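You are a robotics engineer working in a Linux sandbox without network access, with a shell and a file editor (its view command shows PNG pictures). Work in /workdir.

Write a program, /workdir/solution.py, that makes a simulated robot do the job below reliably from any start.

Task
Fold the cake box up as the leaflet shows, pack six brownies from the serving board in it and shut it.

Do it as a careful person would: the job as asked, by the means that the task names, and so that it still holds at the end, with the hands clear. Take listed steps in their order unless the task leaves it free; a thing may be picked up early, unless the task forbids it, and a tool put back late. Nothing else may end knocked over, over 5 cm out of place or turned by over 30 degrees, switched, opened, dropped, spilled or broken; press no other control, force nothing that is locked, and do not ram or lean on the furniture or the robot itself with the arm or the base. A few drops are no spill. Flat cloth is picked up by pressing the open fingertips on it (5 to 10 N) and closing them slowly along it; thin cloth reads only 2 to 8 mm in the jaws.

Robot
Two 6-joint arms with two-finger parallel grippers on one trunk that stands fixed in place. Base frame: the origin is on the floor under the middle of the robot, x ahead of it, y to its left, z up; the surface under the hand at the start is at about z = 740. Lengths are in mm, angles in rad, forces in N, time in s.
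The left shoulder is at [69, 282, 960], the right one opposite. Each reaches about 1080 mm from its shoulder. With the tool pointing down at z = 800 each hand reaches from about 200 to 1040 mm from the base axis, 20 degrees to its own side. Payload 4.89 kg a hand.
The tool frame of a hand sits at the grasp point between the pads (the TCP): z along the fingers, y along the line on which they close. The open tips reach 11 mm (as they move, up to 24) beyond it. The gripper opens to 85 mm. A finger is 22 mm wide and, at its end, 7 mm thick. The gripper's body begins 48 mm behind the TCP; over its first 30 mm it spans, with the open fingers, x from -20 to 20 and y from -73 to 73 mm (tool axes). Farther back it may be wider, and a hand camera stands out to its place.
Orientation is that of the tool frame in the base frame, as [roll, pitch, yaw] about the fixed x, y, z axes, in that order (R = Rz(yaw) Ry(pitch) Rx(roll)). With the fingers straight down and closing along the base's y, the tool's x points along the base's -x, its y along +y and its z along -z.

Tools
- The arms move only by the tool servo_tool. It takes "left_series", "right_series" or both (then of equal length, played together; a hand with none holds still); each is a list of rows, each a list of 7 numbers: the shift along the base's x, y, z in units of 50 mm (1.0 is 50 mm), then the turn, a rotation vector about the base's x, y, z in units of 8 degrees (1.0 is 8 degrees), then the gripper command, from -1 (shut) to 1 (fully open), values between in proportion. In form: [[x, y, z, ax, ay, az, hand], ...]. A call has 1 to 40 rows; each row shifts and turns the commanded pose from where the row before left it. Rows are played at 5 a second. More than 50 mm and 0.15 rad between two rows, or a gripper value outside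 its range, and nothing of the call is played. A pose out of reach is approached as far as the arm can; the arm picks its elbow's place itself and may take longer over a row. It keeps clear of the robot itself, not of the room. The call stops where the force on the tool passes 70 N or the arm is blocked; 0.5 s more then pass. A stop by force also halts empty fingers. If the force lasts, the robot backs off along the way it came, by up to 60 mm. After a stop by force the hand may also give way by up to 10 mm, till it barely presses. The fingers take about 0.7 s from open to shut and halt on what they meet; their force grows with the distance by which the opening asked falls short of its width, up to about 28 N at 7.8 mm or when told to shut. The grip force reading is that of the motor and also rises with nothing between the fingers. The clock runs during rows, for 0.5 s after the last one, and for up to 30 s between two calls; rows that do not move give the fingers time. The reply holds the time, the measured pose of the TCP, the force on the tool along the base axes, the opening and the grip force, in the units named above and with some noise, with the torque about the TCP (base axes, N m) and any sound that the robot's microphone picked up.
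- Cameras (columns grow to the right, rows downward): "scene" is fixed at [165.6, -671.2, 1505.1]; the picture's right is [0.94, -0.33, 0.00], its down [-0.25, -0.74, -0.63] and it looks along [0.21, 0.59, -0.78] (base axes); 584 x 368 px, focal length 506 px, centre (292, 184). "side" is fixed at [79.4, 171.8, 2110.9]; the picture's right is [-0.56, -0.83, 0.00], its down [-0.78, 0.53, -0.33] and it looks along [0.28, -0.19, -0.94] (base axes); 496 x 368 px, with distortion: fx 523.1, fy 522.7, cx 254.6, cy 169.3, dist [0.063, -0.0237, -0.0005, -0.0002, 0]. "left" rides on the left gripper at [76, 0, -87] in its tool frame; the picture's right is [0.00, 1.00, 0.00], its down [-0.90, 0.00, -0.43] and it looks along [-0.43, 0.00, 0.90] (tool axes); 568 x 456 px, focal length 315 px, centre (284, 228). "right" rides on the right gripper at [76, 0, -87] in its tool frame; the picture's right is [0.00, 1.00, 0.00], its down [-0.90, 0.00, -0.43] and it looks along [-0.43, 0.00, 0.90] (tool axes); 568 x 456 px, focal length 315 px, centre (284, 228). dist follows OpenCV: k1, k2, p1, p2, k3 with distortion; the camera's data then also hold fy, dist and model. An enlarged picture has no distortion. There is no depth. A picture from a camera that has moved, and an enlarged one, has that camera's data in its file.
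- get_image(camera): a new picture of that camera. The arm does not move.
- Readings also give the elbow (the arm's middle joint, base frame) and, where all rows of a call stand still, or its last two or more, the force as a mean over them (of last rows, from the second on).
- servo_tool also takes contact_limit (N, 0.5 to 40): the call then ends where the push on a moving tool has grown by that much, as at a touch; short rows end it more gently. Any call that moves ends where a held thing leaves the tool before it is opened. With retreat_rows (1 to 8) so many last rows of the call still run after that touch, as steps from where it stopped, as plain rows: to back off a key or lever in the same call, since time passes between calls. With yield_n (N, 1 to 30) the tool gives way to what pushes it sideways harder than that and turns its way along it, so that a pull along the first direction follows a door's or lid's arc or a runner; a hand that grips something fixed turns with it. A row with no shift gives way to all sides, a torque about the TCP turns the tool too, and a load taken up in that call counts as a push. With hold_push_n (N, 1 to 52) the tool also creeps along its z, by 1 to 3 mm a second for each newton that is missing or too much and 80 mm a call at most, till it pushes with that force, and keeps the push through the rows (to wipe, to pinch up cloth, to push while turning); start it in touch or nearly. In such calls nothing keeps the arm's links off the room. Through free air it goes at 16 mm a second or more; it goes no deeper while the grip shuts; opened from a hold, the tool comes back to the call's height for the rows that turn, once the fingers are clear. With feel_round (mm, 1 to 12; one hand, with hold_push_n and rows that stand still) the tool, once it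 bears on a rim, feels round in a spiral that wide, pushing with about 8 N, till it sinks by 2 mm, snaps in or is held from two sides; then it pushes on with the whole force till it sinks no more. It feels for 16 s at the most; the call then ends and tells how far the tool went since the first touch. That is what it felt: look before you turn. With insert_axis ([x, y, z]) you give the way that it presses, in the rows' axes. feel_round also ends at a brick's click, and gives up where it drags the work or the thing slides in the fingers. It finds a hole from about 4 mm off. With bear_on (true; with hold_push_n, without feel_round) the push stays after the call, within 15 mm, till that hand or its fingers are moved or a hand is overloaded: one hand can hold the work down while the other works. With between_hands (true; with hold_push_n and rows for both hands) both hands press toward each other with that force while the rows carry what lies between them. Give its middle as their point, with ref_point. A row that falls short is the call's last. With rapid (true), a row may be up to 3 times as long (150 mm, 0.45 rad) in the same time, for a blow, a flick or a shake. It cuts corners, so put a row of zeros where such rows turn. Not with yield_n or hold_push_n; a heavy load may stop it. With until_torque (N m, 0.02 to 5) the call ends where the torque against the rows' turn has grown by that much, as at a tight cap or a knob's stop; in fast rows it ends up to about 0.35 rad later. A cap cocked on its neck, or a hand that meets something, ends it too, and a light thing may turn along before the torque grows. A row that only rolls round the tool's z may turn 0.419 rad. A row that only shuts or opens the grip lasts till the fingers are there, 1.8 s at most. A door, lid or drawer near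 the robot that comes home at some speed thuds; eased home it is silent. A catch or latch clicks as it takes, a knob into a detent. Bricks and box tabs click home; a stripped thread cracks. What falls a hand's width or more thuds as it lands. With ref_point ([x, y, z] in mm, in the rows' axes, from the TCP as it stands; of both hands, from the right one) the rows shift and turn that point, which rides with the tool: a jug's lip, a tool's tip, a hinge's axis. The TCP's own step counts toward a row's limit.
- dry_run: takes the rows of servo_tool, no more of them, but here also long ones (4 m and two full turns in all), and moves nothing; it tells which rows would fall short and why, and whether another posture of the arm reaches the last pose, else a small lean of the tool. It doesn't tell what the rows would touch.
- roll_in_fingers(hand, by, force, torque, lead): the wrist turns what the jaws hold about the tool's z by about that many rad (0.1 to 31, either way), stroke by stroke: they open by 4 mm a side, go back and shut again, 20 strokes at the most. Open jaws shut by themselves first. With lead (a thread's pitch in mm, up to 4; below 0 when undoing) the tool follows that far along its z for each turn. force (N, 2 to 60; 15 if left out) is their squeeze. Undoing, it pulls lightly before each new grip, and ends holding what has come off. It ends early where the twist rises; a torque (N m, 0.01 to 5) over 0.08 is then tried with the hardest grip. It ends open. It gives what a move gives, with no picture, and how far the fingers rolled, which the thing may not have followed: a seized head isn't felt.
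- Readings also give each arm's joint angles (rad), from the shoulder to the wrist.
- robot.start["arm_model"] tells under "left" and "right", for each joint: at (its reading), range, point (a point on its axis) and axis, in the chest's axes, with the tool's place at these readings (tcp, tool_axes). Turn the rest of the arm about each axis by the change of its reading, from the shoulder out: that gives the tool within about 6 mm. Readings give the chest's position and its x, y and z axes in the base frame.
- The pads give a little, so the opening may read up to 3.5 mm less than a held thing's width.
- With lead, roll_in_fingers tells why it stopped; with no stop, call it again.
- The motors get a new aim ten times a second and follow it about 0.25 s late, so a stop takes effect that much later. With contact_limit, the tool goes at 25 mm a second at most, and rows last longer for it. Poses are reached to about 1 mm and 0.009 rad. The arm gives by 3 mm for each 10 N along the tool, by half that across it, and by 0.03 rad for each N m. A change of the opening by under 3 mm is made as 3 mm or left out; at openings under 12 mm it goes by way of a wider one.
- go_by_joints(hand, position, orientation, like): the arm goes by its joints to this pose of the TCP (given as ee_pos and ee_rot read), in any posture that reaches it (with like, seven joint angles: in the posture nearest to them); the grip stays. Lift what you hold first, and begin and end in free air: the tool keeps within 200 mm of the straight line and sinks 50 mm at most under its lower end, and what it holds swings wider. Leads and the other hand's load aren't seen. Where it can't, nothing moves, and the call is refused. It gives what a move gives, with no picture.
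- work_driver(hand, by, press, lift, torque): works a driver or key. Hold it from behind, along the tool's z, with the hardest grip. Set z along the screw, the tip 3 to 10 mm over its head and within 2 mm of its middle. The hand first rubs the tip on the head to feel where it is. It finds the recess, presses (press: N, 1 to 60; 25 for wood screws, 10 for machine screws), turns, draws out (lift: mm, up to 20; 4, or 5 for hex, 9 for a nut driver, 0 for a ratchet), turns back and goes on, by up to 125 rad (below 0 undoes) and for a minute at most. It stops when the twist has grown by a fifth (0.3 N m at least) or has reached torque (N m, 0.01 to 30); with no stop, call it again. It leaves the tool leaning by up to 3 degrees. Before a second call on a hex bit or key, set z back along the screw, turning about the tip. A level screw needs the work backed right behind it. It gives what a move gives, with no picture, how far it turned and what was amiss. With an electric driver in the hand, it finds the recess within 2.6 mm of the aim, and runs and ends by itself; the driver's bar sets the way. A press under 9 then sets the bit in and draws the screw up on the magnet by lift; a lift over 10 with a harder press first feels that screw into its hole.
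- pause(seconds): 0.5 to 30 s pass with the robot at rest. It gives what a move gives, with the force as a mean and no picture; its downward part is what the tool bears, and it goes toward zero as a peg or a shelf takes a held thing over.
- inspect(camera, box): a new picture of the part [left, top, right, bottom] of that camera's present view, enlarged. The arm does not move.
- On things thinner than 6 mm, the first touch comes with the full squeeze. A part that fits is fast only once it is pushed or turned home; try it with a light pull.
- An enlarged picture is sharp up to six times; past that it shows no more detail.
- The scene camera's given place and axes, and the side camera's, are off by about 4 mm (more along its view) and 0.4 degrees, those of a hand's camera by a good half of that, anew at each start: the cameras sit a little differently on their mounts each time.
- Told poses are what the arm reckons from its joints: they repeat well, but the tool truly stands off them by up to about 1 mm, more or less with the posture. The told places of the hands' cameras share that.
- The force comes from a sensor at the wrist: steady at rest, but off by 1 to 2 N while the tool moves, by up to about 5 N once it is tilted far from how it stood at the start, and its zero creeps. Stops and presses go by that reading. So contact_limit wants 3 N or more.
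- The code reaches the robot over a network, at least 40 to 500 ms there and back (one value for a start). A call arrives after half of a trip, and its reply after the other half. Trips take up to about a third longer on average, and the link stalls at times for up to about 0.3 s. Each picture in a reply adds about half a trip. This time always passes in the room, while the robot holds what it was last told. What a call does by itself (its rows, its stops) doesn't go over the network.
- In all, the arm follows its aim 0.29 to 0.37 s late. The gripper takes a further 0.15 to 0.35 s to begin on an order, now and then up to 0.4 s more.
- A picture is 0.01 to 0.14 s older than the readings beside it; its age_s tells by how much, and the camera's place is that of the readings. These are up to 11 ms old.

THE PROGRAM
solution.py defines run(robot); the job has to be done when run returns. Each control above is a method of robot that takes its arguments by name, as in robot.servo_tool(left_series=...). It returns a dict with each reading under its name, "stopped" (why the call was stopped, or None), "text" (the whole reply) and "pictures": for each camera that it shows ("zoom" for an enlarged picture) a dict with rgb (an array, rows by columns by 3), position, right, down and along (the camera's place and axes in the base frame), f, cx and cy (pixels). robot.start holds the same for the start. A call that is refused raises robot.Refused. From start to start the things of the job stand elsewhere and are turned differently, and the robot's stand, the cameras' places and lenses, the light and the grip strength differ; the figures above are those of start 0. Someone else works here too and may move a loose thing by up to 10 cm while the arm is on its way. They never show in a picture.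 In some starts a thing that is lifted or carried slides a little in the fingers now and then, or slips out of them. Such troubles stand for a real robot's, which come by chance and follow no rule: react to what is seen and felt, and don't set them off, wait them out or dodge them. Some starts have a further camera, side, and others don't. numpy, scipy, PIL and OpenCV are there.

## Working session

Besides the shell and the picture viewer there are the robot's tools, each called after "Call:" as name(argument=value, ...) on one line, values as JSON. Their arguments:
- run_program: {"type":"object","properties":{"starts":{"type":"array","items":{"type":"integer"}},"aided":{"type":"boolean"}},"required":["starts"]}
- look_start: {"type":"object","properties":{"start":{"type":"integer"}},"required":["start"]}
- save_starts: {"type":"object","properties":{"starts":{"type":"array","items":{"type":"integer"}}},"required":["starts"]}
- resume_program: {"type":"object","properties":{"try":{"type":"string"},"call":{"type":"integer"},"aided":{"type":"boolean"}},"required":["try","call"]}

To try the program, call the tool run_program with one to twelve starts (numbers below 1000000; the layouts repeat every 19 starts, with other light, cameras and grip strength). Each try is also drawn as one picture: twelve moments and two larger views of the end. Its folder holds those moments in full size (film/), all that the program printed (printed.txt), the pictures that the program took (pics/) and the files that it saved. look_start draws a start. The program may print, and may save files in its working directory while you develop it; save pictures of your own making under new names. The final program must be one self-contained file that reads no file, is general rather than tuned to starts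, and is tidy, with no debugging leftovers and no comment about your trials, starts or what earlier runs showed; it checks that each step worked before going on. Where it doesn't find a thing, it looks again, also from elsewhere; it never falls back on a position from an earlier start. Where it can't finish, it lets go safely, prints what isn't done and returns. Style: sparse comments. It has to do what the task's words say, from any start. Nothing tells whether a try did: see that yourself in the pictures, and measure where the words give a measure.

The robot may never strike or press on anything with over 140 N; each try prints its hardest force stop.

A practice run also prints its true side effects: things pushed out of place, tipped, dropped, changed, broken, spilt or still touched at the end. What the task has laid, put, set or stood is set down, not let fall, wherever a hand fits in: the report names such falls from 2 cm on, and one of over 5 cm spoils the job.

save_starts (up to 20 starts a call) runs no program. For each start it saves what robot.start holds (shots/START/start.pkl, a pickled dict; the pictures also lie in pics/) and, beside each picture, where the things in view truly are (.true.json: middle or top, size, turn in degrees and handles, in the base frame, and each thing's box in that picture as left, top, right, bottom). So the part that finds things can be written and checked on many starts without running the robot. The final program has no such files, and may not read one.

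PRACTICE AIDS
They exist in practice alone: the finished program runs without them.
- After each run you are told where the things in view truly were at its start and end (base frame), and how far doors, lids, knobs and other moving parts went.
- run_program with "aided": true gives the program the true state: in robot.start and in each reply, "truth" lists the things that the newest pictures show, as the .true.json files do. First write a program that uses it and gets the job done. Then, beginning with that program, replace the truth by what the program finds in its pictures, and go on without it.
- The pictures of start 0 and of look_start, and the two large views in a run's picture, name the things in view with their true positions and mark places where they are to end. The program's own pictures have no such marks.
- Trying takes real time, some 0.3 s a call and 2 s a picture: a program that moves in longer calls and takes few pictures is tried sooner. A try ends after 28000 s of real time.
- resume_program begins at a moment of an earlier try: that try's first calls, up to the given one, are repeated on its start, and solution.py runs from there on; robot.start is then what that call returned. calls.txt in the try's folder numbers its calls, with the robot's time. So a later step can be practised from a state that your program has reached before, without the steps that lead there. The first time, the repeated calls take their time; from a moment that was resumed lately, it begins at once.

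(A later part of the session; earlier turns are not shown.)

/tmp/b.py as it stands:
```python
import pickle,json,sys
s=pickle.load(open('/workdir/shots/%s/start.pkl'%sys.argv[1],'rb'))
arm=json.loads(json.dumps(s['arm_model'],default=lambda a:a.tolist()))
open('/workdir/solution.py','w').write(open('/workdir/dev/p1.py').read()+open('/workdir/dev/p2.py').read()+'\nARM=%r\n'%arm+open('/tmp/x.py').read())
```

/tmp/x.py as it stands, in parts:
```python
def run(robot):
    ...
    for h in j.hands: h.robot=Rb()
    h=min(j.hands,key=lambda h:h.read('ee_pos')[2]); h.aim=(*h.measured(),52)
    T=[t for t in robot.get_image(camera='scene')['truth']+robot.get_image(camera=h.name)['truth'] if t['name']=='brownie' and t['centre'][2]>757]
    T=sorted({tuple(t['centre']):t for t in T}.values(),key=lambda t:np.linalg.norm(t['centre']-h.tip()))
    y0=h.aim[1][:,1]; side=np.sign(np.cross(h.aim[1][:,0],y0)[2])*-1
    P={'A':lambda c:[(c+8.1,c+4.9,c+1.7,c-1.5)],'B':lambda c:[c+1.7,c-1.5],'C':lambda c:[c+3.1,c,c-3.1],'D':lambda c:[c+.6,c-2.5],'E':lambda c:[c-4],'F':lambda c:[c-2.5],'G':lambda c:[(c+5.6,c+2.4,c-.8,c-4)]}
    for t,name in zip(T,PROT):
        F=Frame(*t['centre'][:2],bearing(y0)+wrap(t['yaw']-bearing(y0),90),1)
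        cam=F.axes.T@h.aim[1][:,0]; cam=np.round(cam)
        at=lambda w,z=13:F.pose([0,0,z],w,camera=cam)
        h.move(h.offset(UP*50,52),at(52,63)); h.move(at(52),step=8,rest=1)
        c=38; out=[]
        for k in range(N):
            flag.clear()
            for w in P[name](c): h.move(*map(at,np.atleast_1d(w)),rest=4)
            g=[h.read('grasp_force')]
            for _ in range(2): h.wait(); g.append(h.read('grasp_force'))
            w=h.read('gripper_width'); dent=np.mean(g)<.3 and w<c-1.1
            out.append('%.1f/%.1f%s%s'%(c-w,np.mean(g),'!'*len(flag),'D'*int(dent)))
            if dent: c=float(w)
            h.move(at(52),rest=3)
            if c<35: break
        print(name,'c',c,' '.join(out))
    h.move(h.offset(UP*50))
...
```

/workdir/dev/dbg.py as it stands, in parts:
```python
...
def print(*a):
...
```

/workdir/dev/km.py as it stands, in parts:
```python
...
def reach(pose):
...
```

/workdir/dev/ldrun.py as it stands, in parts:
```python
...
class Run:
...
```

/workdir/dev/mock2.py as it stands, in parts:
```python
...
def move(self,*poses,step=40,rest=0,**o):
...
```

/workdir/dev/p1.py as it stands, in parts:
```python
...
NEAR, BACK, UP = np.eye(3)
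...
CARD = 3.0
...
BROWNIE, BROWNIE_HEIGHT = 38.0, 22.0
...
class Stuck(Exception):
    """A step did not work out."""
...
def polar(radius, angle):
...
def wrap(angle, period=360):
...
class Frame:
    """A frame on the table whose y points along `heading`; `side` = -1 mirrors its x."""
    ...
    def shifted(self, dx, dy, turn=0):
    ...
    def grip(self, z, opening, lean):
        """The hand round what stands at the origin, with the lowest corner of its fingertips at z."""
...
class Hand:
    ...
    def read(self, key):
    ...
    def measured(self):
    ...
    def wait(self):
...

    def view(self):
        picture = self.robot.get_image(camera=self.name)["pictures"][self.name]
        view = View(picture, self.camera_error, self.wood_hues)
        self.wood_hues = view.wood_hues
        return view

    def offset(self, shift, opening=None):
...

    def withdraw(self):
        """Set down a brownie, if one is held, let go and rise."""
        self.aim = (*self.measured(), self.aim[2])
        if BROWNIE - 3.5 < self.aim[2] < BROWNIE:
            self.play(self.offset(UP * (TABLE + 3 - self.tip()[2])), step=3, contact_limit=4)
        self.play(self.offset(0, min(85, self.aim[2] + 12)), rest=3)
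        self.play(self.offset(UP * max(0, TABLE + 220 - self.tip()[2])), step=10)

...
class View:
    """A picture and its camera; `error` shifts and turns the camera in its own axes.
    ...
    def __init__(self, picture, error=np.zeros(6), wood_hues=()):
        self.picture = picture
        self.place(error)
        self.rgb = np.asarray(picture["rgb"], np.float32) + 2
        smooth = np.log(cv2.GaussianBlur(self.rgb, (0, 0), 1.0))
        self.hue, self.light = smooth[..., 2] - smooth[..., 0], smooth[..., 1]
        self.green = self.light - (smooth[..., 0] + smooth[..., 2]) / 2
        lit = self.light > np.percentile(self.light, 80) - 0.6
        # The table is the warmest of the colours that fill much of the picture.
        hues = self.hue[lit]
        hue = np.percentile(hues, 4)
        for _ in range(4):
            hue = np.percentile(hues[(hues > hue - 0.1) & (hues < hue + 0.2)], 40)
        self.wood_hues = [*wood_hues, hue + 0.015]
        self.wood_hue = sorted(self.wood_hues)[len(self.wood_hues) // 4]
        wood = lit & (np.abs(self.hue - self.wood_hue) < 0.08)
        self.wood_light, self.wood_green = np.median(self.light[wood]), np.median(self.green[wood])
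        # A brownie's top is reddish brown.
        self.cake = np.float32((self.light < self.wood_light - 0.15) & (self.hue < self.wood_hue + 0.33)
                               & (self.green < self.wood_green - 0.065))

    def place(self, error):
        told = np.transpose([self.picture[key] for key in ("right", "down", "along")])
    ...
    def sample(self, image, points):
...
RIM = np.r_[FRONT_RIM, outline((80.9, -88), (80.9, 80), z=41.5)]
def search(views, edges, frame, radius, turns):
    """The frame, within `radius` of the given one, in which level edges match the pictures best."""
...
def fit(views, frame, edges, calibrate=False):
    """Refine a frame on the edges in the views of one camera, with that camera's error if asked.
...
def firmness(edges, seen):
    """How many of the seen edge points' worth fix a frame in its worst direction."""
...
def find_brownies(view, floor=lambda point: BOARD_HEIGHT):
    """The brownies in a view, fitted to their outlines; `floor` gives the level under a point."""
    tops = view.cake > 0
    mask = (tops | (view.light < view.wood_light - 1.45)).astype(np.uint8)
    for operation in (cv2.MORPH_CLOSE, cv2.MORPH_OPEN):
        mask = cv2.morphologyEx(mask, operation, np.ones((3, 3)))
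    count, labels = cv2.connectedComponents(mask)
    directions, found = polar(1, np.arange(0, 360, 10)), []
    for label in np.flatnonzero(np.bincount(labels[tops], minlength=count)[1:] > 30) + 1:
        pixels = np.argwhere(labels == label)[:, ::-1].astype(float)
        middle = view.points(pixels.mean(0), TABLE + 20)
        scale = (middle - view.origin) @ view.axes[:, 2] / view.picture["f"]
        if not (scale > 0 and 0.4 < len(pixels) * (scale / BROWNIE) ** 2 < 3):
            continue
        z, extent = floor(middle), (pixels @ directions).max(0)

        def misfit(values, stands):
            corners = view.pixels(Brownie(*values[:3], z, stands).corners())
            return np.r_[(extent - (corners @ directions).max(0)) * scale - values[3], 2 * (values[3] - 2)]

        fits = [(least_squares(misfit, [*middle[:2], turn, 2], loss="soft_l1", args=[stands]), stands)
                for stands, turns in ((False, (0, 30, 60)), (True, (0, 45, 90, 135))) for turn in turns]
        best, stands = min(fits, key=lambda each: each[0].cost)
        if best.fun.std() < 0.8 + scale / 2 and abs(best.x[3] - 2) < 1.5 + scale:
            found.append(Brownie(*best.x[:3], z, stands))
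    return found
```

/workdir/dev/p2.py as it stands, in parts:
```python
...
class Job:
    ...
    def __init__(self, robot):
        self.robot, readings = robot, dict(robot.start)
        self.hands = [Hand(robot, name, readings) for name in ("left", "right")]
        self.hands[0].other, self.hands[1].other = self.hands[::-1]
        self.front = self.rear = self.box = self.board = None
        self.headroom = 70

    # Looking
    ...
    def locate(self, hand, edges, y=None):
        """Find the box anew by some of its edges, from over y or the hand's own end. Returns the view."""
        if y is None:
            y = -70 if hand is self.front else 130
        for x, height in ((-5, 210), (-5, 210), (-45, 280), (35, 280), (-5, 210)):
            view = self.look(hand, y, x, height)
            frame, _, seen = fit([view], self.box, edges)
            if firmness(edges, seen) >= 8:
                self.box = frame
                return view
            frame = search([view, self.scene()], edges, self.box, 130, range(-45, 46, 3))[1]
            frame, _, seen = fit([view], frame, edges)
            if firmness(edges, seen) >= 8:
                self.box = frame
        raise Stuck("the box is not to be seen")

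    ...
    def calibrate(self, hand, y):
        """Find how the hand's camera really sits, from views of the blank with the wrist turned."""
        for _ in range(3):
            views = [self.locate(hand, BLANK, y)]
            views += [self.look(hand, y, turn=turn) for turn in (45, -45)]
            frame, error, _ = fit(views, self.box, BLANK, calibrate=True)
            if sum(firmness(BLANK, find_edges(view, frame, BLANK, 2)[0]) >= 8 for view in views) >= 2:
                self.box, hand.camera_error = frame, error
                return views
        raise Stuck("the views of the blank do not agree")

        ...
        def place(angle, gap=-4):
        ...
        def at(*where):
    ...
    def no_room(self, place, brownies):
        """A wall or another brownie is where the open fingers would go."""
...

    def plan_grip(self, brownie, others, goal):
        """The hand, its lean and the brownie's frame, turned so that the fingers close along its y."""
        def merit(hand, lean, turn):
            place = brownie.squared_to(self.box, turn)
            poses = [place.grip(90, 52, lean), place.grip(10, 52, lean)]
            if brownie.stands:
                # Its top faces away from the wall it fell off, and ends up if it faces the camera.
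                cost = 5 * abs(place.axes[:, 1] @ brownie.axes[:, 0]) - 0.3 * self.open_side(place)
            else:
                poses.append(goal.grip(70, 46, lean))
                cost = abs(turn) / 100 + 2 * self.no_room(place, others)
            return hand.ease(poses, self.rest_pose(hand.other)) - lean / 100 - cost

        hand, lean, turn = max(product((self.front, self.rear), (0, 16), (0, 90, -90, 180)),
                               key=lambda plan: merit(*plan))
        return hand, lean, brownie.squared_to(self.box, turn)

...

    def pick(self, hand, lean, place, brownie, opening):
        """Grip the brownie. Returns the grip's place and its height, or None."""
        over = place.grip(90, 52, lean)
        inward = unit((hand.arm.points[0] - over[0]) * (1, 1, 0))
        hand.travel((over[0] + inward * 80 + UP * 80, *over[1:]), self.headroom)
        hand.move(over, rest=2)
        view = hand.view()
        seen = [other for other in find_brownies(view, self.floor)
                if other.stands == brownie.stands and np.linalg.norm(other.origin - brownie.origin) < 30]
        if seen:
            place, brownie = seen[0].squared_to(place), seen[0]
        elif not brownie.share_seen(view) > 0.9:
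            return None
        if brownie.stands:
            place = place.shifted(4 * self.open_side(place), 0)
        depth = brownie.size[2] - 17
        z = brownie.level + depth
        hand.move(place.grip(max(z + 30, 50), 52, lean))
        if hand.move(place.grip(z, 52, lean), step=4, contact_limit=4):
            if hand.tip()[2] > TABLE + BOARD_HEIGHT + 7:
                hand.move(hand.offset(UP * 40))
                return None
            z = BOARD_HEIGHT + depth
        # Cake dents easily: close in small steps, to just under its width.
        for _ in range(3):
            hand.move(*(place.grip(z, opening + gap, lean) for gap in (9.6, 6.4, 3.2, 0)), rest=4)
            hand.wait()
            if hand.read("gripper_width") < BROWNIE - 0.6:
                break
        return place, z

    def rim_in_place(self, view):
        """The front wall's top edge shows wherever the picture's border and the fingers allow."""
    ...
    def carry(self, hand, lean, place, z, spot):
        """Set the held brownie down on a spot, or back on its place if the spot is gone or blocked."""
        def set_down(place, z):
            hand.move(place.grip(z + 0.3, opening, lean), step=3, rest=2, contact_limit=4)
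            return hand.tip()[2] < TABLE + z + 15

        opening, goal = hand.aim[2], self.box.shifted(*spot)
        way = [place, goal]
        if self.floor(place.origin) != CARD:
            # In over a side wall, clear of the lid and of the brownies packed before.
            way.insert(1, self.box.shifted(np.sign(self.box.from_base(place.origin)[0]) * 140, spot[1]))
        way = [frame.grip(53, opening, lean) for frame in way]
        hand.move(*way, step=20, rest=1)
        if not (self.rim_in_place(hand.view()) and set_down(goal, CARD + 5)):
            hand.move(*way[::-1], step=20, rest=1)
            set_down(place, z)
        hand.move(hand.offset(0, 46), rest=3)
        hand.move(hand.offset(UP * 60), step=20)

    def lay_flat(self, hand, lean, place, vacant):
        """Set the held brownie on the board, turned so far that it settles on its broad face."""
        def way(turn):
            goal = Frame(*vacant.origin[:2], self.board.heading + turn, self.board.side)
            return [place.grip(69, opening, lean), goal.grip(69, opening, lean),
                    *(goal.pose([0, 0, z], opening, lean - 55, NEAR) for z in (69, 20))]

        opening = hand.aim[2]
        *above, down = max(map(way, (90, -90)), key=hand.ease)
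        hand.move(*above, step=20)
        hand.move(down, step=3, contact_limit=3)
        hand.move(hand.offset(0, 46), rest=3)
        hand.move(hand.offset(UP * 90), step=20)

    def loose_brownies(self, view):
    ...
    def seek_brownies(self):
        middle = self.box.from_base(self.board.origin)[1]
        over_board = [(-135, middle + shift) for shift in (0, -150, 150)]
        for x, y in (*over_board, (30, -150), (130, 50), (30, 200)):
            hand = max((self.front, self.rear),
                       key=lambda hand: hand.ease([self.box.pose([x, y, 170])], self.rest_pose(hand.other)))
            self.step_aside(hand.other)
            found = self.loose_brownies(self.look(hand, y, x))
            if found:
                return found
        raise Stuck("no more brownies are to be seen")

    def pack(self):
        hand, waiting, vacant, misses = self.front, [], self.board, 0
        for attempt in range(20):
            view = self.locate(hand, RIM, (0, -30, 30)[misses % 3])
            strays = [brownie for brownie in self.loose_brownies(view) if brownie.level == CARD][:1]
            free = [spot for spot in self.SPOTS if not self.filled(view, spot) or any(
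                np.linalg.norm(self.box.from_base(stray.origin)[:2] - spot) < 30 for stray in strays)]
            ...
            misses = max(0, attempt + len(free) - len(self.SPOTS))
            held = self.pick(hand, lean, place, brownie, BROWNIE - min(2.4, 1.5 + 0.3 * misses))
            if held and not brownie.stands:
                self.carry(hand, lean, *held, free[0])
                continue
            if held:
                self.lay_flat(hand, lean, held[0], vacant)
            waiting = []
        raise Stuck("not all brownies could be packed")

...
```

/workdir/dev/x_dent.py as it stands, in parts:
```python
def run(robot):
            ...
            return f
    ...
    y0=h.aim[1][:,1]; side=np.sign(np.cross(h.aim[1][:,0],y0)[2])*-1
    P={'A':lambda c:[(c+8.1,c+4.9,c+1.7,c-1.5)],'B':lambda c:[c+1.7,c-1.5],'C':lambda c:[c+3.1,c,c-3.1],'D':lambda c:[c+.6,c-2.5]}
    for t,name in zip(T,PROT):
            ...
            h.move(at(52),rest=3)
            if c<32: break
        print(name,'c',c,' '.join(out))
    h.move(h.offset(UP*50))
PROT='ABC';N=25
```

```bash
cd /workdir && python - <<'E'
s=open('/workdir/dev/x_dent.py').read()
s=s.replace("'D':lambda c:[c+.6,c-2.5]}","'D':lambda c:[c+1.0,c-2.1],'E':lambda c:[c-4],'F':lambda c:[c-1.7],'G':lambda c:[(c+5.6,c+2.4,c-.8,c-4)]}").replace("PROT='ABC';N=25","PROT='BDF';N=70")
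s=s.replace("cam=F.axes.T@h.aim[1][:,0]","cam=F.axes.T@h.aim[1][:,0]; cam=np.round(cam)")
s=s.replace("h.move(at(52),rest=3)\n","h.move(at(52),rest=2+k%3)\n").replace("out.append('%.1f/%.1f%s%s'%(c-w,np.mean(g),'!'*len(flag),'D'*int(dent)))","out.append('%d/%d%s%s'%(round(10*(c-w)),round(10*np.median(g)),'!'*len(flag),'D'*int(dent)))")
open('/tmp/x.py','w').write(s)
E
python /tmp/b.py 210
```

```text
(no output)
```

Call:
resume_program(try="135_start210", call=268, aided=true)

```text
start 210: the program ran to its end; ended at 2229 s after 990 calls; force stops 0; side effects: brownie broken; picture: runs/146_start210/film.png
truly, at the start (base frame, mm): cake box middle [567.0, 21.0, 742.0], turned -50.0 degrees; brownie middle [810.0, 8.0, 759.0], turned -135.0 degrees; cake box inside top [569.0, 22.0, 743.0], turned -50.0 degrees; brownie middle [623.0, -212.0, 759.0], turned -129.0 degrees; brownie middle [854.0, 64.0, 759.0], turned -128.0 degrees; brownie middle [713.0, -99.0, 759.0], turned -126.0 degrees; brownie middle [765.0, -49.0, 759.0], turned -130.0 degrees; brownie middle [668.0, -156.0, 759.0], turned -133.0 degrees; cake box left back ear middle [584.0, 166.0, 742.0], turned to 0.0 degrees (shut 90.0, open 0.0); cake box left lid wing middle [670.0, 225.0, 741.0], turned to 0.0 degrees (shut 90.0, open 0.0); cake box lid middle [727.0, 153.0, 741.0], turned to 0.1 degrees (shut 90.0, open 0.0); cake box back wall middle [649.0, 89.0, 742.0], turned to -0.1 degrees (shut 90.0, open 0.0); cake box left side middle [503.0, 99.0, 742.0], turned to -0.0 degrees (shut 90.0, open 0.0); cake box right front ear middle [549.0, -125.0, 742.0], turned to -0.0 degrees (shut 90.0, open 0.0); leaflet middle [820.0, -332.0, 873.0], turned -131.0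 degrees; cake box lid flap middle [801.0, 215.0, 741.0], turned to 0.0 degrees (shut 90.0, open 0.0)
truly, at the end (base frame, mm): cake box middle [595.0, 53.0, 741.0], turned -41.0 degrees; brownie middle [541.0, 63.0, 754.0], turned -132.0 degrees; cake box inside top [596.0, 55.0, 743.0], turned -41.0 degrees; brownie middle [576.0, 33.0, 754.0], turned -132.0 degrees; brownie middle [855.0, 64.0, 759.0], turned -128.0 degrees; brownie middle [713.0, -99.0, 759.0], turned -126.0 degrees; brownie middle [765.0, -49.0, 759.0], turned -130.0 degrees; brownie middle [810.0, 9.0, 759.0], turned -135.0 degrees; serving board middle [741.0, -75.0, 744.0], turned -131.0 degrees; cake box right lid wing middle [774.0, 141.0, 818.0], turned to 93.5 degrees (shut 90.0, open 0.0); cake box right back ear middle [697.0, 78.0, 761.0], turned to 82.0 degrees (shut 90.0, open 0.0); cake box right side middle [656.0, -1.0, 761.0], turned to 88.7 degrees (shut 90.0, open 0.0); cake box back wall middle [663.0, 131.0, 752.0], turned to 31.5 degrees (shut 90.0, open 0.0); cake box lid middle [721.0, 196.0, 804.0], turned to -0.6 degrees (shut 90.0, open 0.0); cake box lid flap middle [768.0, 249.0, 861.0], turned to 54.7 degrees (shut 90.0, open 0.0); cake box left back ear middle [607.0, 158.0, 761.0], turned to 82.0 degrees (shut 90.0, open 0.0)
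truly, parts that move: cake box left back ear turns from 90 (shut) to 0 (open) degrees: 0 at the start, 0 to 82 on the way, 82 at the end; cake box left lid wing turns from 90 (shut) to 0 (open) degrees: 0 at the start, 0 to 0 on the way, 0 at the end; cake box lid turns from 90 (shut) to 0 (open) degrees: 0.1 at the start, -0.6 to 0.1 on the way, -0.6 at the end; cake box back wall turns from 90 (shut) to 0 (open) degrees: -0.1 at the start, -0.1 to 31.5 on the way, 31.5 at the end; cake box left side turns from 90 (shut) to 0 (open) degrees: -0 at the start, -0 to -0 on the way, -0 at the end; cake box right front ear turns from 90 (shut) to 0 (open) degrees: -0 at the start, -0 to -0 on the way, -0 at the end; cake box lid flap turns from 90 (shut) to 0 (open) degrees: 0 at the start, 0 to 54.7 on the way, 54.7 at the end; cake box right side turns from 90 (shut) to 0 (open) degrees: 88.7 at the start, 88.7 to 88.7 on the way, 88.7 at the end
B c 34.4 12/3!D 12/0!D 12/9 8/11 28/14 12/11 8/14! 12/10 8/11 12/9! 12/1D 12/8 8/12 8/3! 8/5 12/10 8/13 12/11 12/8 8/10 12/8 8/11 8/10 12/11 8/12 12/11 8/11 8/6 12/10 8/11 12/12 8/13 8/11 12/10 8/9 8/6 12/12 8/10 12/10 8/9 8/12 12/11 8/12 12/8 8/12 8/7 12/12 8/14 12/11 12/9 8/12 12/10 8/11 12/10 8/9 8/9 12/14 8/11 12/12 8/12 8/9 12/11 8/6 12/11 8/13 8/7 12/9 8/9 12/8 8/10
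D c 36.0 28/9 12/7! 28/10 32/15 20/10 16/9 20/7 16/16 20/7! 16/8 16/10! 36/16 20/9 16/12 32/13 20/10 16/11 20/8 16/12 12/8! 20/10 16/10 20/10 16/7 8/5! 8/0! 32/11 20/10 16/9 20/2!D 20/17 20/19 16/8! 12/9! 20/10 16/12! 20/12 16/9 28/13 16/2! 16/10! 12/7! 16/11 16/11! 16/7! 12/9! 20/10 16/10 28/19 16/1! 12/4! 20/12 16/12 16/5! 28/14 32/17 20/12 16/12 16/7! 28/15 16/14! 16/5! 28/12 16/1! 12/9! 16/7 32/15 16/10 32/15! 20/15
F c 36.8 16/14 12/12 12/9! 12/11 16/14 12/11 12/7 16/12 12/5 12/4 16/13 12/7 12/3 16/11 12/11 12/7 16/12 12/15 12/3D 12/9 16/11! 12/11 12/8! 8/9 12/10 8/12 16/13 12/6 8/5 12/12 8/8 12/13 8/8 16/11 12/12 16/11 12/11 8/10 12/5 8/8 16/10 12/7 16/12 12/7 8/14 12/9 8/8 16/12 8/9 16/5 12/8 8/8 12/7 8/9 16/5 12/9 8/10 12/12 8/10 12/12 8/13 16/10 12/7 8/8 12/12 8/11 16/13 12/8 8/10 12/11
```

```bash
cd /workdir && sed -i "s/PROT='BDF';N=70/PROT='FFF';N=55/" /tmp/x.py && python /tmp/b.py 210
```

```text
(no output)
```

Call:
resume_program(try="135_start210", call=268, aided=true)

```text
start 210: the program ran to its end; ended at 1710 s after 670 calls; force stops 0; side effects: brownie broken; brownie broken; picture: runs/147_start210/film.png
truly, at the start (base frame, mm): cake box middle [567.0, 21.0, 742.0], turned -50.0 degrees; brownie middle [810.0, 8.0, 759.0], turned -135.0 degrees; cake box inside top [569.0, 22.0, 743.0], turned -50.0 degrees; brownie middle [623.0, -212.0, 759.0], turned -129.0 degrees; brownie middle [854.0, 64.0, 759.0], turned -128.0 degrees; brownie middle [713.0, -99.0, 759.0], turned -126.0 degrees; brownie middle [765.0, -49.0, 759.0], turned -130.0 degrees; brownie middle [668.0, -156.0, 759.0], turned -133.0 degrees; cake box left back ear middle [584.0, 166.0, 742.0], turned to 0.0 degrees (shut 90.0, open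 0.0); cake box left lid wing middle [670.0, 225.0, 741.0], turned to 0.0 degrees (shut 90.0, open 0.0); cake box lid middle [727.0, 153.0, 741.0], turned to 0.1 degrees (shut 90.0, open 0.0); cake box back wall middle [649.0, 89.0, 742.0], turned to -0.1 degrees (shut 90.0, open 0.0); cake box left side middle [503.0, 99.0, 742.0], turned to -0.0 degrees (shut 90.0, open 0.0); cake box right front ear middle [549.0, -125.0, 742.0], turned to -0.0 degrees (shut 90.0, open 0.0); leaflet middle [820.0, -332.0, 873.0], turned -131.0 degrees; cake box lid flap middle [801.0, 215.0, 741.0], turned to 0.0 degrees (shut 90.0, open 0.0)
truly, at the end (base frame, mm): cake box middle [595.0, 53.0, 741.0], turned -41.0 degrees; brownie middle [541.0, 63.0, 754.0], turned -132.0 degrees; cake box inside top [596.0, 55.0, 743.0], turned -41.0 degrees; brownie middle [576.0, 33.0, 754.0], turned -132.0 degrees; brownie middle [855.0, 64.0, 759.0], turned -128.0 degrees; brownie middle [713.0, -99.0, 759.0], turned -126.0 degrees; brownie middle [766.0, -50.0, 759.0], turned -130.0 degrees; brownie middle [809.0, 8.0, 759.0], turned -135.0 degrees; serving board middle [741.0, -75.0, 744.0], turned -131.0 degrees; cake box right lid wing middle [774.0, 141.0, 818.0], turned to 93.5 degrees (shut 90.0, open 0.0); cake box right back ear middle [697.0, 78.0, 761.0], turned to 82.0 degrees (shut 90.0, open 0.0); cake box right side middle [656.0, -1.0, 761.0], turned to 88.7 degrees (shut 90.0, open 0.0); cake box back wall middle [663.0, 131.0, 752.0], turned to 31.5 degrees (shut 90.0, open 0.0); cake box lid middle [721.0, 196.0, 804.0], turned to -0.6 degrees (shut 90.0, open 0.0); cake box lid flap middle [768.0, 249.0, 861.0], turned to 54.7 degrees (shut 90.0, open 0.0); cake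 box left back ear middle [607.0, 158.0, 761.0], turned to 82.0 degrees (shut 90.0, open 0.0)
truly, parts that move: cake box left back ear turns from 90 (shut) to 0 (open) degrees: 0 at the start, 0 to 82 on the way, 82 at the end; cake box left lid wing turns from 90 (shut) to 0 (open) degrees: 0 at the start, 0 to 0 on the way, 0 at the end; cake box lid turns from 90 (shut) to 0 (open) degrees: 0.1 at the start, -0.6 to 0.1 on the way, -0.6 at the end; cake box back wall turns from 90 (shut) to 0 (open) degrees: -0.1 at the start, -0.1 to 31.5 on the way, 31.5 at the end; cake box left side turns from 90 (shut) to 0 (open) degrees: -0 at the start, -0 to -0 on the way, -0 at the end; cake box right front ear turns from 90 (shut) to 0 (open) degrees: -0 at the start, -0 to -0 on the way, -0 at the end; cake box lid flap turns from 90 (shut) to 0 (open) degrees: 0 at the start, 0 to 54.7 on the way, 54.7 at the end; cake box right side turns from 90 (shut) to 0 (open) degrees: 88.7 at the start, 88.7 to 88.7 on the way, 88.7 at the end
F c 35.6 12/0!D 4/0! 12/1D 16/10 12/9 8/3! 16/10 12/11 8/5 16/12 12/8 8/2 16/10 12/10 8/3 16/9 12/10 8/1 16/9 12/7 8/3 16/9 12/10 8/8 16/8 12/15 8/5 16/6 12/10 8/8 16/6 12/10 8/4 16/8 12/12 16/14 12/10 8/5 16/9 12/13 8/5 16/10 12/8 8/5 16/10 12/10 8/4 16/15 8/11 16/8 12/8 8/5 16/9 12/11 8/3
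F c 38 28/18 16/11 12/13 16/8! 12/5 28/16 16/9 12/9 4/1! 28/18 12/14 8/12 16/8! 12/11 8/14 12/10 32/18 8/10 12/8 8/7 16/11 12/12 32/12 32/14 16/10 12/10 32/14 16/11 12/5 8/12 16/12 8/8 16/9 12/7 32/12 28/13 16/9 12/7 32/9 28/15 16/13 12/8 32/15 16/11 12/8 8/10 16/11 8/9 16/10 12/6 32/12 16/11 12/10 32/12 28/12
F c 34.4 16/7 12/15 12/4! 12/5 12/2D 16/9 12/12 16/8 12/12 12/1!D 24/13 12/1!D 16/10 12/9 24/23 16/12! 12/10 20/14 16/4! 8/8 16/10 12/11 0/0! 8/10 12/13 8/9 12/11 8/13 12/14 8/11 16/13 12/8 8/9 12/10 8/9 16/9 12/4 28/15 16/10 12/14 16/2! 12/8 16/12 12/6 8/9 12/8 8/11 16/11 12/9 4/8 12/13 8/9 16/12 8/9 12/8
```

```bash
cd /workdir && sed -i "s/PROT='FFF';N=55/PROT='F';N=90/; s/cam=np.round(cam)/cam=np.cross(np.round(cam),UP)/; s/if c<32: break/if c<37: break/" /tmp/x.py && sed -i "s/h.move(h.offset(UP\*50,52),at(52,63))/h.move(h.aim,rest=3); h.move(h.offset(UP*50,52),at(52,63))/" /tmp/x.py && python /tmp/b.py 210
```

```text
(no output)
```

Call:
resume_program(try="135_start210", call=270, aided=true)

```text
start 210: the program ran to its end; ended at 756 s after 19 calls; force stops 0; side effects: none; picture: runs/148_start210/film.png
truly, at the start (base frame, mm): cake box middle [567.0, 21.0, 742.0], turned -50.0 degrees; brownie middle [810.0, 8.0, 759.0], turned -135.0 degrees; cake box inside top [569.0, 22.0, 743.0], turned -50.0 degrees; brownie middle [623.0, -212.0, 759.0], turned -129.0 degrees; brownie middle [854.0, 64.0, 759.0], turned -128.0 degrees; brownie middle [713.0, -99.0, 759.0], turned -126.0 degrees; brownie middle [765.0, -49.0, 759.0], turned -130.0 degrees; brownie middle [668.0, -156.0, 759.0], turned -133.0 degrees; cake box left back ear middle [584.0, 166.0, 742.0], turned to 0.0 degrees (shut 90.0, open 0.0);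 cake box left lid wing middle [670.0, 225.0, 741.0], turned to 0.0 degrees (shut 90.0, open 0.0); cake box lid middle [727.0, 153.0, 741.0], turned to 0.1 degrees (shut 90.0, open 0.0); cake box back wall middle [649.0, 89.0, 742.0], turned to -0.1 degrees (shut 90.0, open 0.0); cake box left side middle [503.0, 99.0, 742.0], turned to -0.0 degrees (shut 90.0, open 0.0); cake box right front ear middle [549.0, -125.0, 742.0], turned to -0.0 degrees (shut 90.0, open 0.0); leaflet middle [820.0, -332.0, 873.0], turned -131.0 degrees; cake box lid flap middle [801.0, 215.0, 741.0], turned to 0.0 degrees (shut 90.0, open 0.0)
truly, at the end (base frame, mm): cake box middle [595.0, 53.0, 741.0], turned -41.0 degrees; brownie middle [541.0, 63.0, 754.0], turned -132.0 degrees; cake box inside top [596.0, 55.0, 743.0], turned -41.0 degrees; brownie middle [576.0, 33.0, 754.0], turned -132.0 degrees; brownie middle [855.0, 64.0, 759.0], turned -128.0 degrees; brownie middle [713.0, -97.0, 759.0], turned -126.0 degrees; brownie middle [765.0, -49.0, 759.0], turned -130.0 degrees; brownie middle [810.0, 8.0, 759.0], turned -135.0 degrees; serving board middle [740.0, -75.0, 744.0], turned -131.0 degrees; cake box right side middle [656.0, -1.0, 761.0], turned to 88.7 degrees (shut 90.0, open 0.0); cake box right back ear middle [697.0, 78.0, 761.0], turned to 82.0 degrees (shut 90.0, open 0.0); cake box wall top middle [540.0, -9.0, 781.0], turned to 87.3 degrees (shut 90.0, open 0.0); cake box inner wall middle [542.0, -7.0, 762.0], turned to 91.6 degrees (shut 90.0, open 0.0); cake box front wall middle [538.0, -12.0, 761.0], turned to 89.2 degrees (shut 90.0, open 0.0); cake box back wall middle [663.0, 131.0, 752.0], turned to 31.5 degrees (shut 90.0, open 0.0); cake box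 right lid wing middle [774.0, 141.0, 818.0], turned to 93.5 degrees (shut 90.0, open 0.0)
truly, parts that move: cake box left back ear turns from 90 (shut) to 0 (open) degrees: 0 at the start, 0 to 0 on the way, 0 at the end; cake box left lid wing turns from 90 (shut) to 0 (open) degrees: 0 at the start, 0 to 0 on the way, 0 at the end; cake box lid turns from 90 (shut) to 0 (open) degrees: 0.1 at the start, 0.1 to 0.1 on the way, 0.1 at the end; cake box back wall turns from 90 (shut) to 0 (open) degrees: -0.1 at the start, -0.1 to 31.5 on the way, 31.5 at the end; cake box left side turns from 90 (shut) to 0 (open) degrees: -0 at the start, -0 to -0 on the way, -0 at the end; cake box right front ear turns from 90 (shut) to 0 (open) degrees: -0 at the start, -0 to -0 on the way, -0 at the end; cake box lid flap turns from 90 (shut) to 0 (open) degrees: 0 at the start, 0 to 0 on the way, 0 at the end; cake box right side turns from 90 (shut) to 0 (open) degrees: 88.7 at the start, 88.7 to 88.7 on the way, 88.7 at the end
F c 36.4 12/5 4/0! 16/1D
```

```bash
cd /workdir/dev && python - <<'E'
def sub(s,a,b):
    assert s.count(a)==1,(s.count(a),a)
    return s.replace(a,b)
p=open('p1.py').read()
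p=sub(p,'''    def view(self):
        picture = self.robot.get_image(camera=self.name)["pictures"][self.name]
        view = View(picture, self.camera_error, self.wood_hues)
        self.wood_hues = view.wood_hues
        return view
''','''    def is_gripping(self):
        """The fingers bear on something, however lightly."""
        forces = []
        for _ in range(5):
            self.wait()
            forces.append(self.read("grasp_force"))
        return np.mean(forces) > 0.45

    def view(self):
        self.readings.update(self.robot.get_image(camera=self.name))
        view = View(self.readings["pictures"][self.name], self.camera_error, self.wood_hues)
        self.wood_hues = view.wood_hues
        return view

    def overhang(self, view):
        """How far along the fingers a held brownie's face toward the camera is seen to reach."""
        tcp, tool = self.measured()
        face = [[(BROWNIE / 2 - 1, y, z) for y in range(-8, 9, 4)] for z in np.arange(12, 55, 0.5)]
        return 12 + 0.5 * np.cumprod(view.sample(view.dark, tcp + face @ tool.T).mean(1) > 0.5).sum()
''')
p=sub(p,'''    def withdraw(self):''','''    def release(self):
        self.move(self.offset(0, 46), rest=3)
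        self.move(self.offset(UP * 70), step=20)

    def withdraw(self):''')
p=sub(p,'''                               & (self.green < self.wood_green - 0.065))
''','''                               & (self.green < self.wood_green - 0.065))
        self.dark = np.maximum(self.cake, self.light < self.wood_light - 1.45)
''')
p=sub(p,'''    tops = view.cake > 0
    mask = (tops | (view.light < view.wood_light - 1.45)).astype(np.uint8)
''','''    mask = view.dark.astype(np.uint8)
''')
p=sub(p,'''    directions, found = polar(1, np.arange(0, 360, 10)), []
    for label in np.flatnonzero(np.bincount(labels[tops], minlength=count)[1:] > 30) + 1:
''','''    with_top = np.flatnonzero(np.bincount(labels[view.cake > 0], minlength=count) > 30)
    cut_off = np.r_[0, labels[0], labels[-1], labels[:, 0], labels[:, -1]]
    directions, found = polar(1, np.arange(0, 360, 10)), []
    for label in np.setdiff1d(with_top, cut_off):
''')
open('p1.py','w').write(p)

p=open('p2.py').read()
p=sub(p,"        self.headroom = 70\n","        self.headroom, self.grips = 70, []\n")
p=sub(p,"edges, self.box, 130, range(-45, 46, 3))","edges, self.box, 190, range(-45, 46, 3))")
p=sub(p,'''    def plan_grip(self, brownie, others, goal):''','''    def tries(self, place):
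        """How often a brownie was gripped here by the same two faces, which may have given a little."""
        return sum(np.linalg.norm(place.origin - other.origin) < 20
                   and abs(wrap(place.heading - other.heading, 180)) < 45 for other in self.grips)

    def plan_grip(self, brownie, others, goal):''')
p=sub(p,"cost = abs(turn) / 100 + 2 * self.no_room(place, others)","cost = abs(turn) / 100 + 2 * self.no_room(place, others) + 1.5 * self.tries(place)")
p=sub(p,"def pick(self, hand, lean, place, brownie, opening):","def pick(self, hand, lean, place, brownie):")
p=sub(p,'''        depth = brownie.size[2] - 17
        z = brownie.level + depth
''','''        depth, opening = brownie.size[2] - 17, BROWNIE - 1.5 - 0.6 * min(3, self.tries(place))
        z = brownie.level + depth
        self.grips.append(place)
''')
p=sub(p,'''        for _ in range(3):
            hand.move(*(place.grip(z, opening + gap, lean) for gap in (9.6, 6.4, 3.2, 0)), rest=4)
            hand.wait()
            if hand.read("gripper_width") < BROWNIE - 0.6:
                break
        return place, z
''','''        hand.move(*(place.grip(z, opening + gap, lean) for gap in (9.6, 6.4, 3.2, 0)), rest=4)
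        if hand.is_gripping():
            return place, z
        hand.release()
        return None
''')
p=sub(p,'''        """Set the held brownie down on a spot, or back on its place if the spot is gone or blocked."""''',
'''        """Tells whether the held brownie got to its spot.

        It goes back if it slides so low that it would catch the wall, or if the spot is gone or blocked.
        """''')
p=sub(p,"        opening, goal = hand.aim[2], self.box.shifted(*spot)\n","        opening, goal, seat = hand.aim[2], self.box.shifted(*spot), hand.overhang(hand.view())\n")
p=sub(p,'''        hand.move(*way, step=20, rest=1)
        if not (self.rim_in_place(hand.view()) and set_down(goal, CARD + 5)):
            hand.move(*way[::-1], step=20, rest=1)
            set_down(place, z)
        hand.move(hand.offset(0, 46), rest=3)
        hand.move(hand.offset(UP * 60), step=20)
''','''        for stop, pose in enumerate(way):
            hand.move(pose, step=20, rest=1)
            view = hand.view()
            slide = hand.overhang(view) - seat
            if not -8 < slide < 20 and not hand.is_gripping():
                return False
            if 4 < slide < 20:
                break
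        arrived = pose is way[-1] and self.rim_in_place(view) and set_down(goal, CARD + 5)
        if not arrived:
            hand.move(*way[stop::-1], step=20, rest=1)
            set_down(place, z)
        hand.release()
        return arrived
''')
p=sub(p,'''        hand.move(down, step=3, contact_limit=3)
        hand.move(hand.offset(0, 46), rest=3)
        hand.move(hand.offset(UP * 90), step=20)
''','''        hand.move(down, step=3, contact_limit=3)
        hand.release()
''')
p=sub(p,'''            if found:
                return found
        raise Stuck("no more''','''            if found:
                return [brownie for brownie in found if brownie.level != CARD] or found
        raise Stuck("no more''')
p=sub(p,'''            held = self.pick(hand, lean, place, brownie, BROWNIE - min(2.4, 1.5 + 0.3 * misses))
            if held and not brownie.stands:
                self.carry(hand, lean, *held, free[0])
                continue
            if held:
                self.lay_flat(hand, lean, held[0], vacant)
            waiting = []
''','''            held = self.pick(hand, lean, place, brownie)
            if held and brownie.stands:
                self.lay_flat(hand, lean, held[0], vacant)
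            elif held and self.carry(hand, lean, *held, free[0]):
                continue
            waiting = []
''')
p=sub(p,"for attempt in range(20):","for attempt in range(24):")
open('p2.py','w').write(p)
E
cat > /tmp/t.py <<'E'
exec(open('/workdir/dev/ldrun.py').read())
import time
r=Run('/workdir/runs/135_start214')
box=Frame(641,128,228,1)
for rad in(130,190):
    t=time.time(); s,F=search([r.V['283_left'],r.V['284_scene']],RIM,box,rad,range(-45,46,3)); F2,_,seen=fit([r.V['283_left']],F,RIM)
    print(rad,s,F.origin,F.heading,F2.origin,F2.heading,firmness(RIM,seen),time.time()-t)
r=Run('/workdir/runs/135_start210')
print([(b.origin,b.stands) for b in find_brownies(r.V['376_right'])])
E
python /tmp/t.py
```

```text
130 0.26828524 [502.8 177.5 740. ] 183 [508.  180.1 740. ] 173.12737412004734 12.858415501007801 0.07420086860656738
190 0.48460665 [487.4  12.1 740. ] 273 [487.5   9.4 740. ] 262.96282029696596 8.61975687470019 0.08048796653747559
[(array([716.5, -94.5, 740. ]), False)]
```

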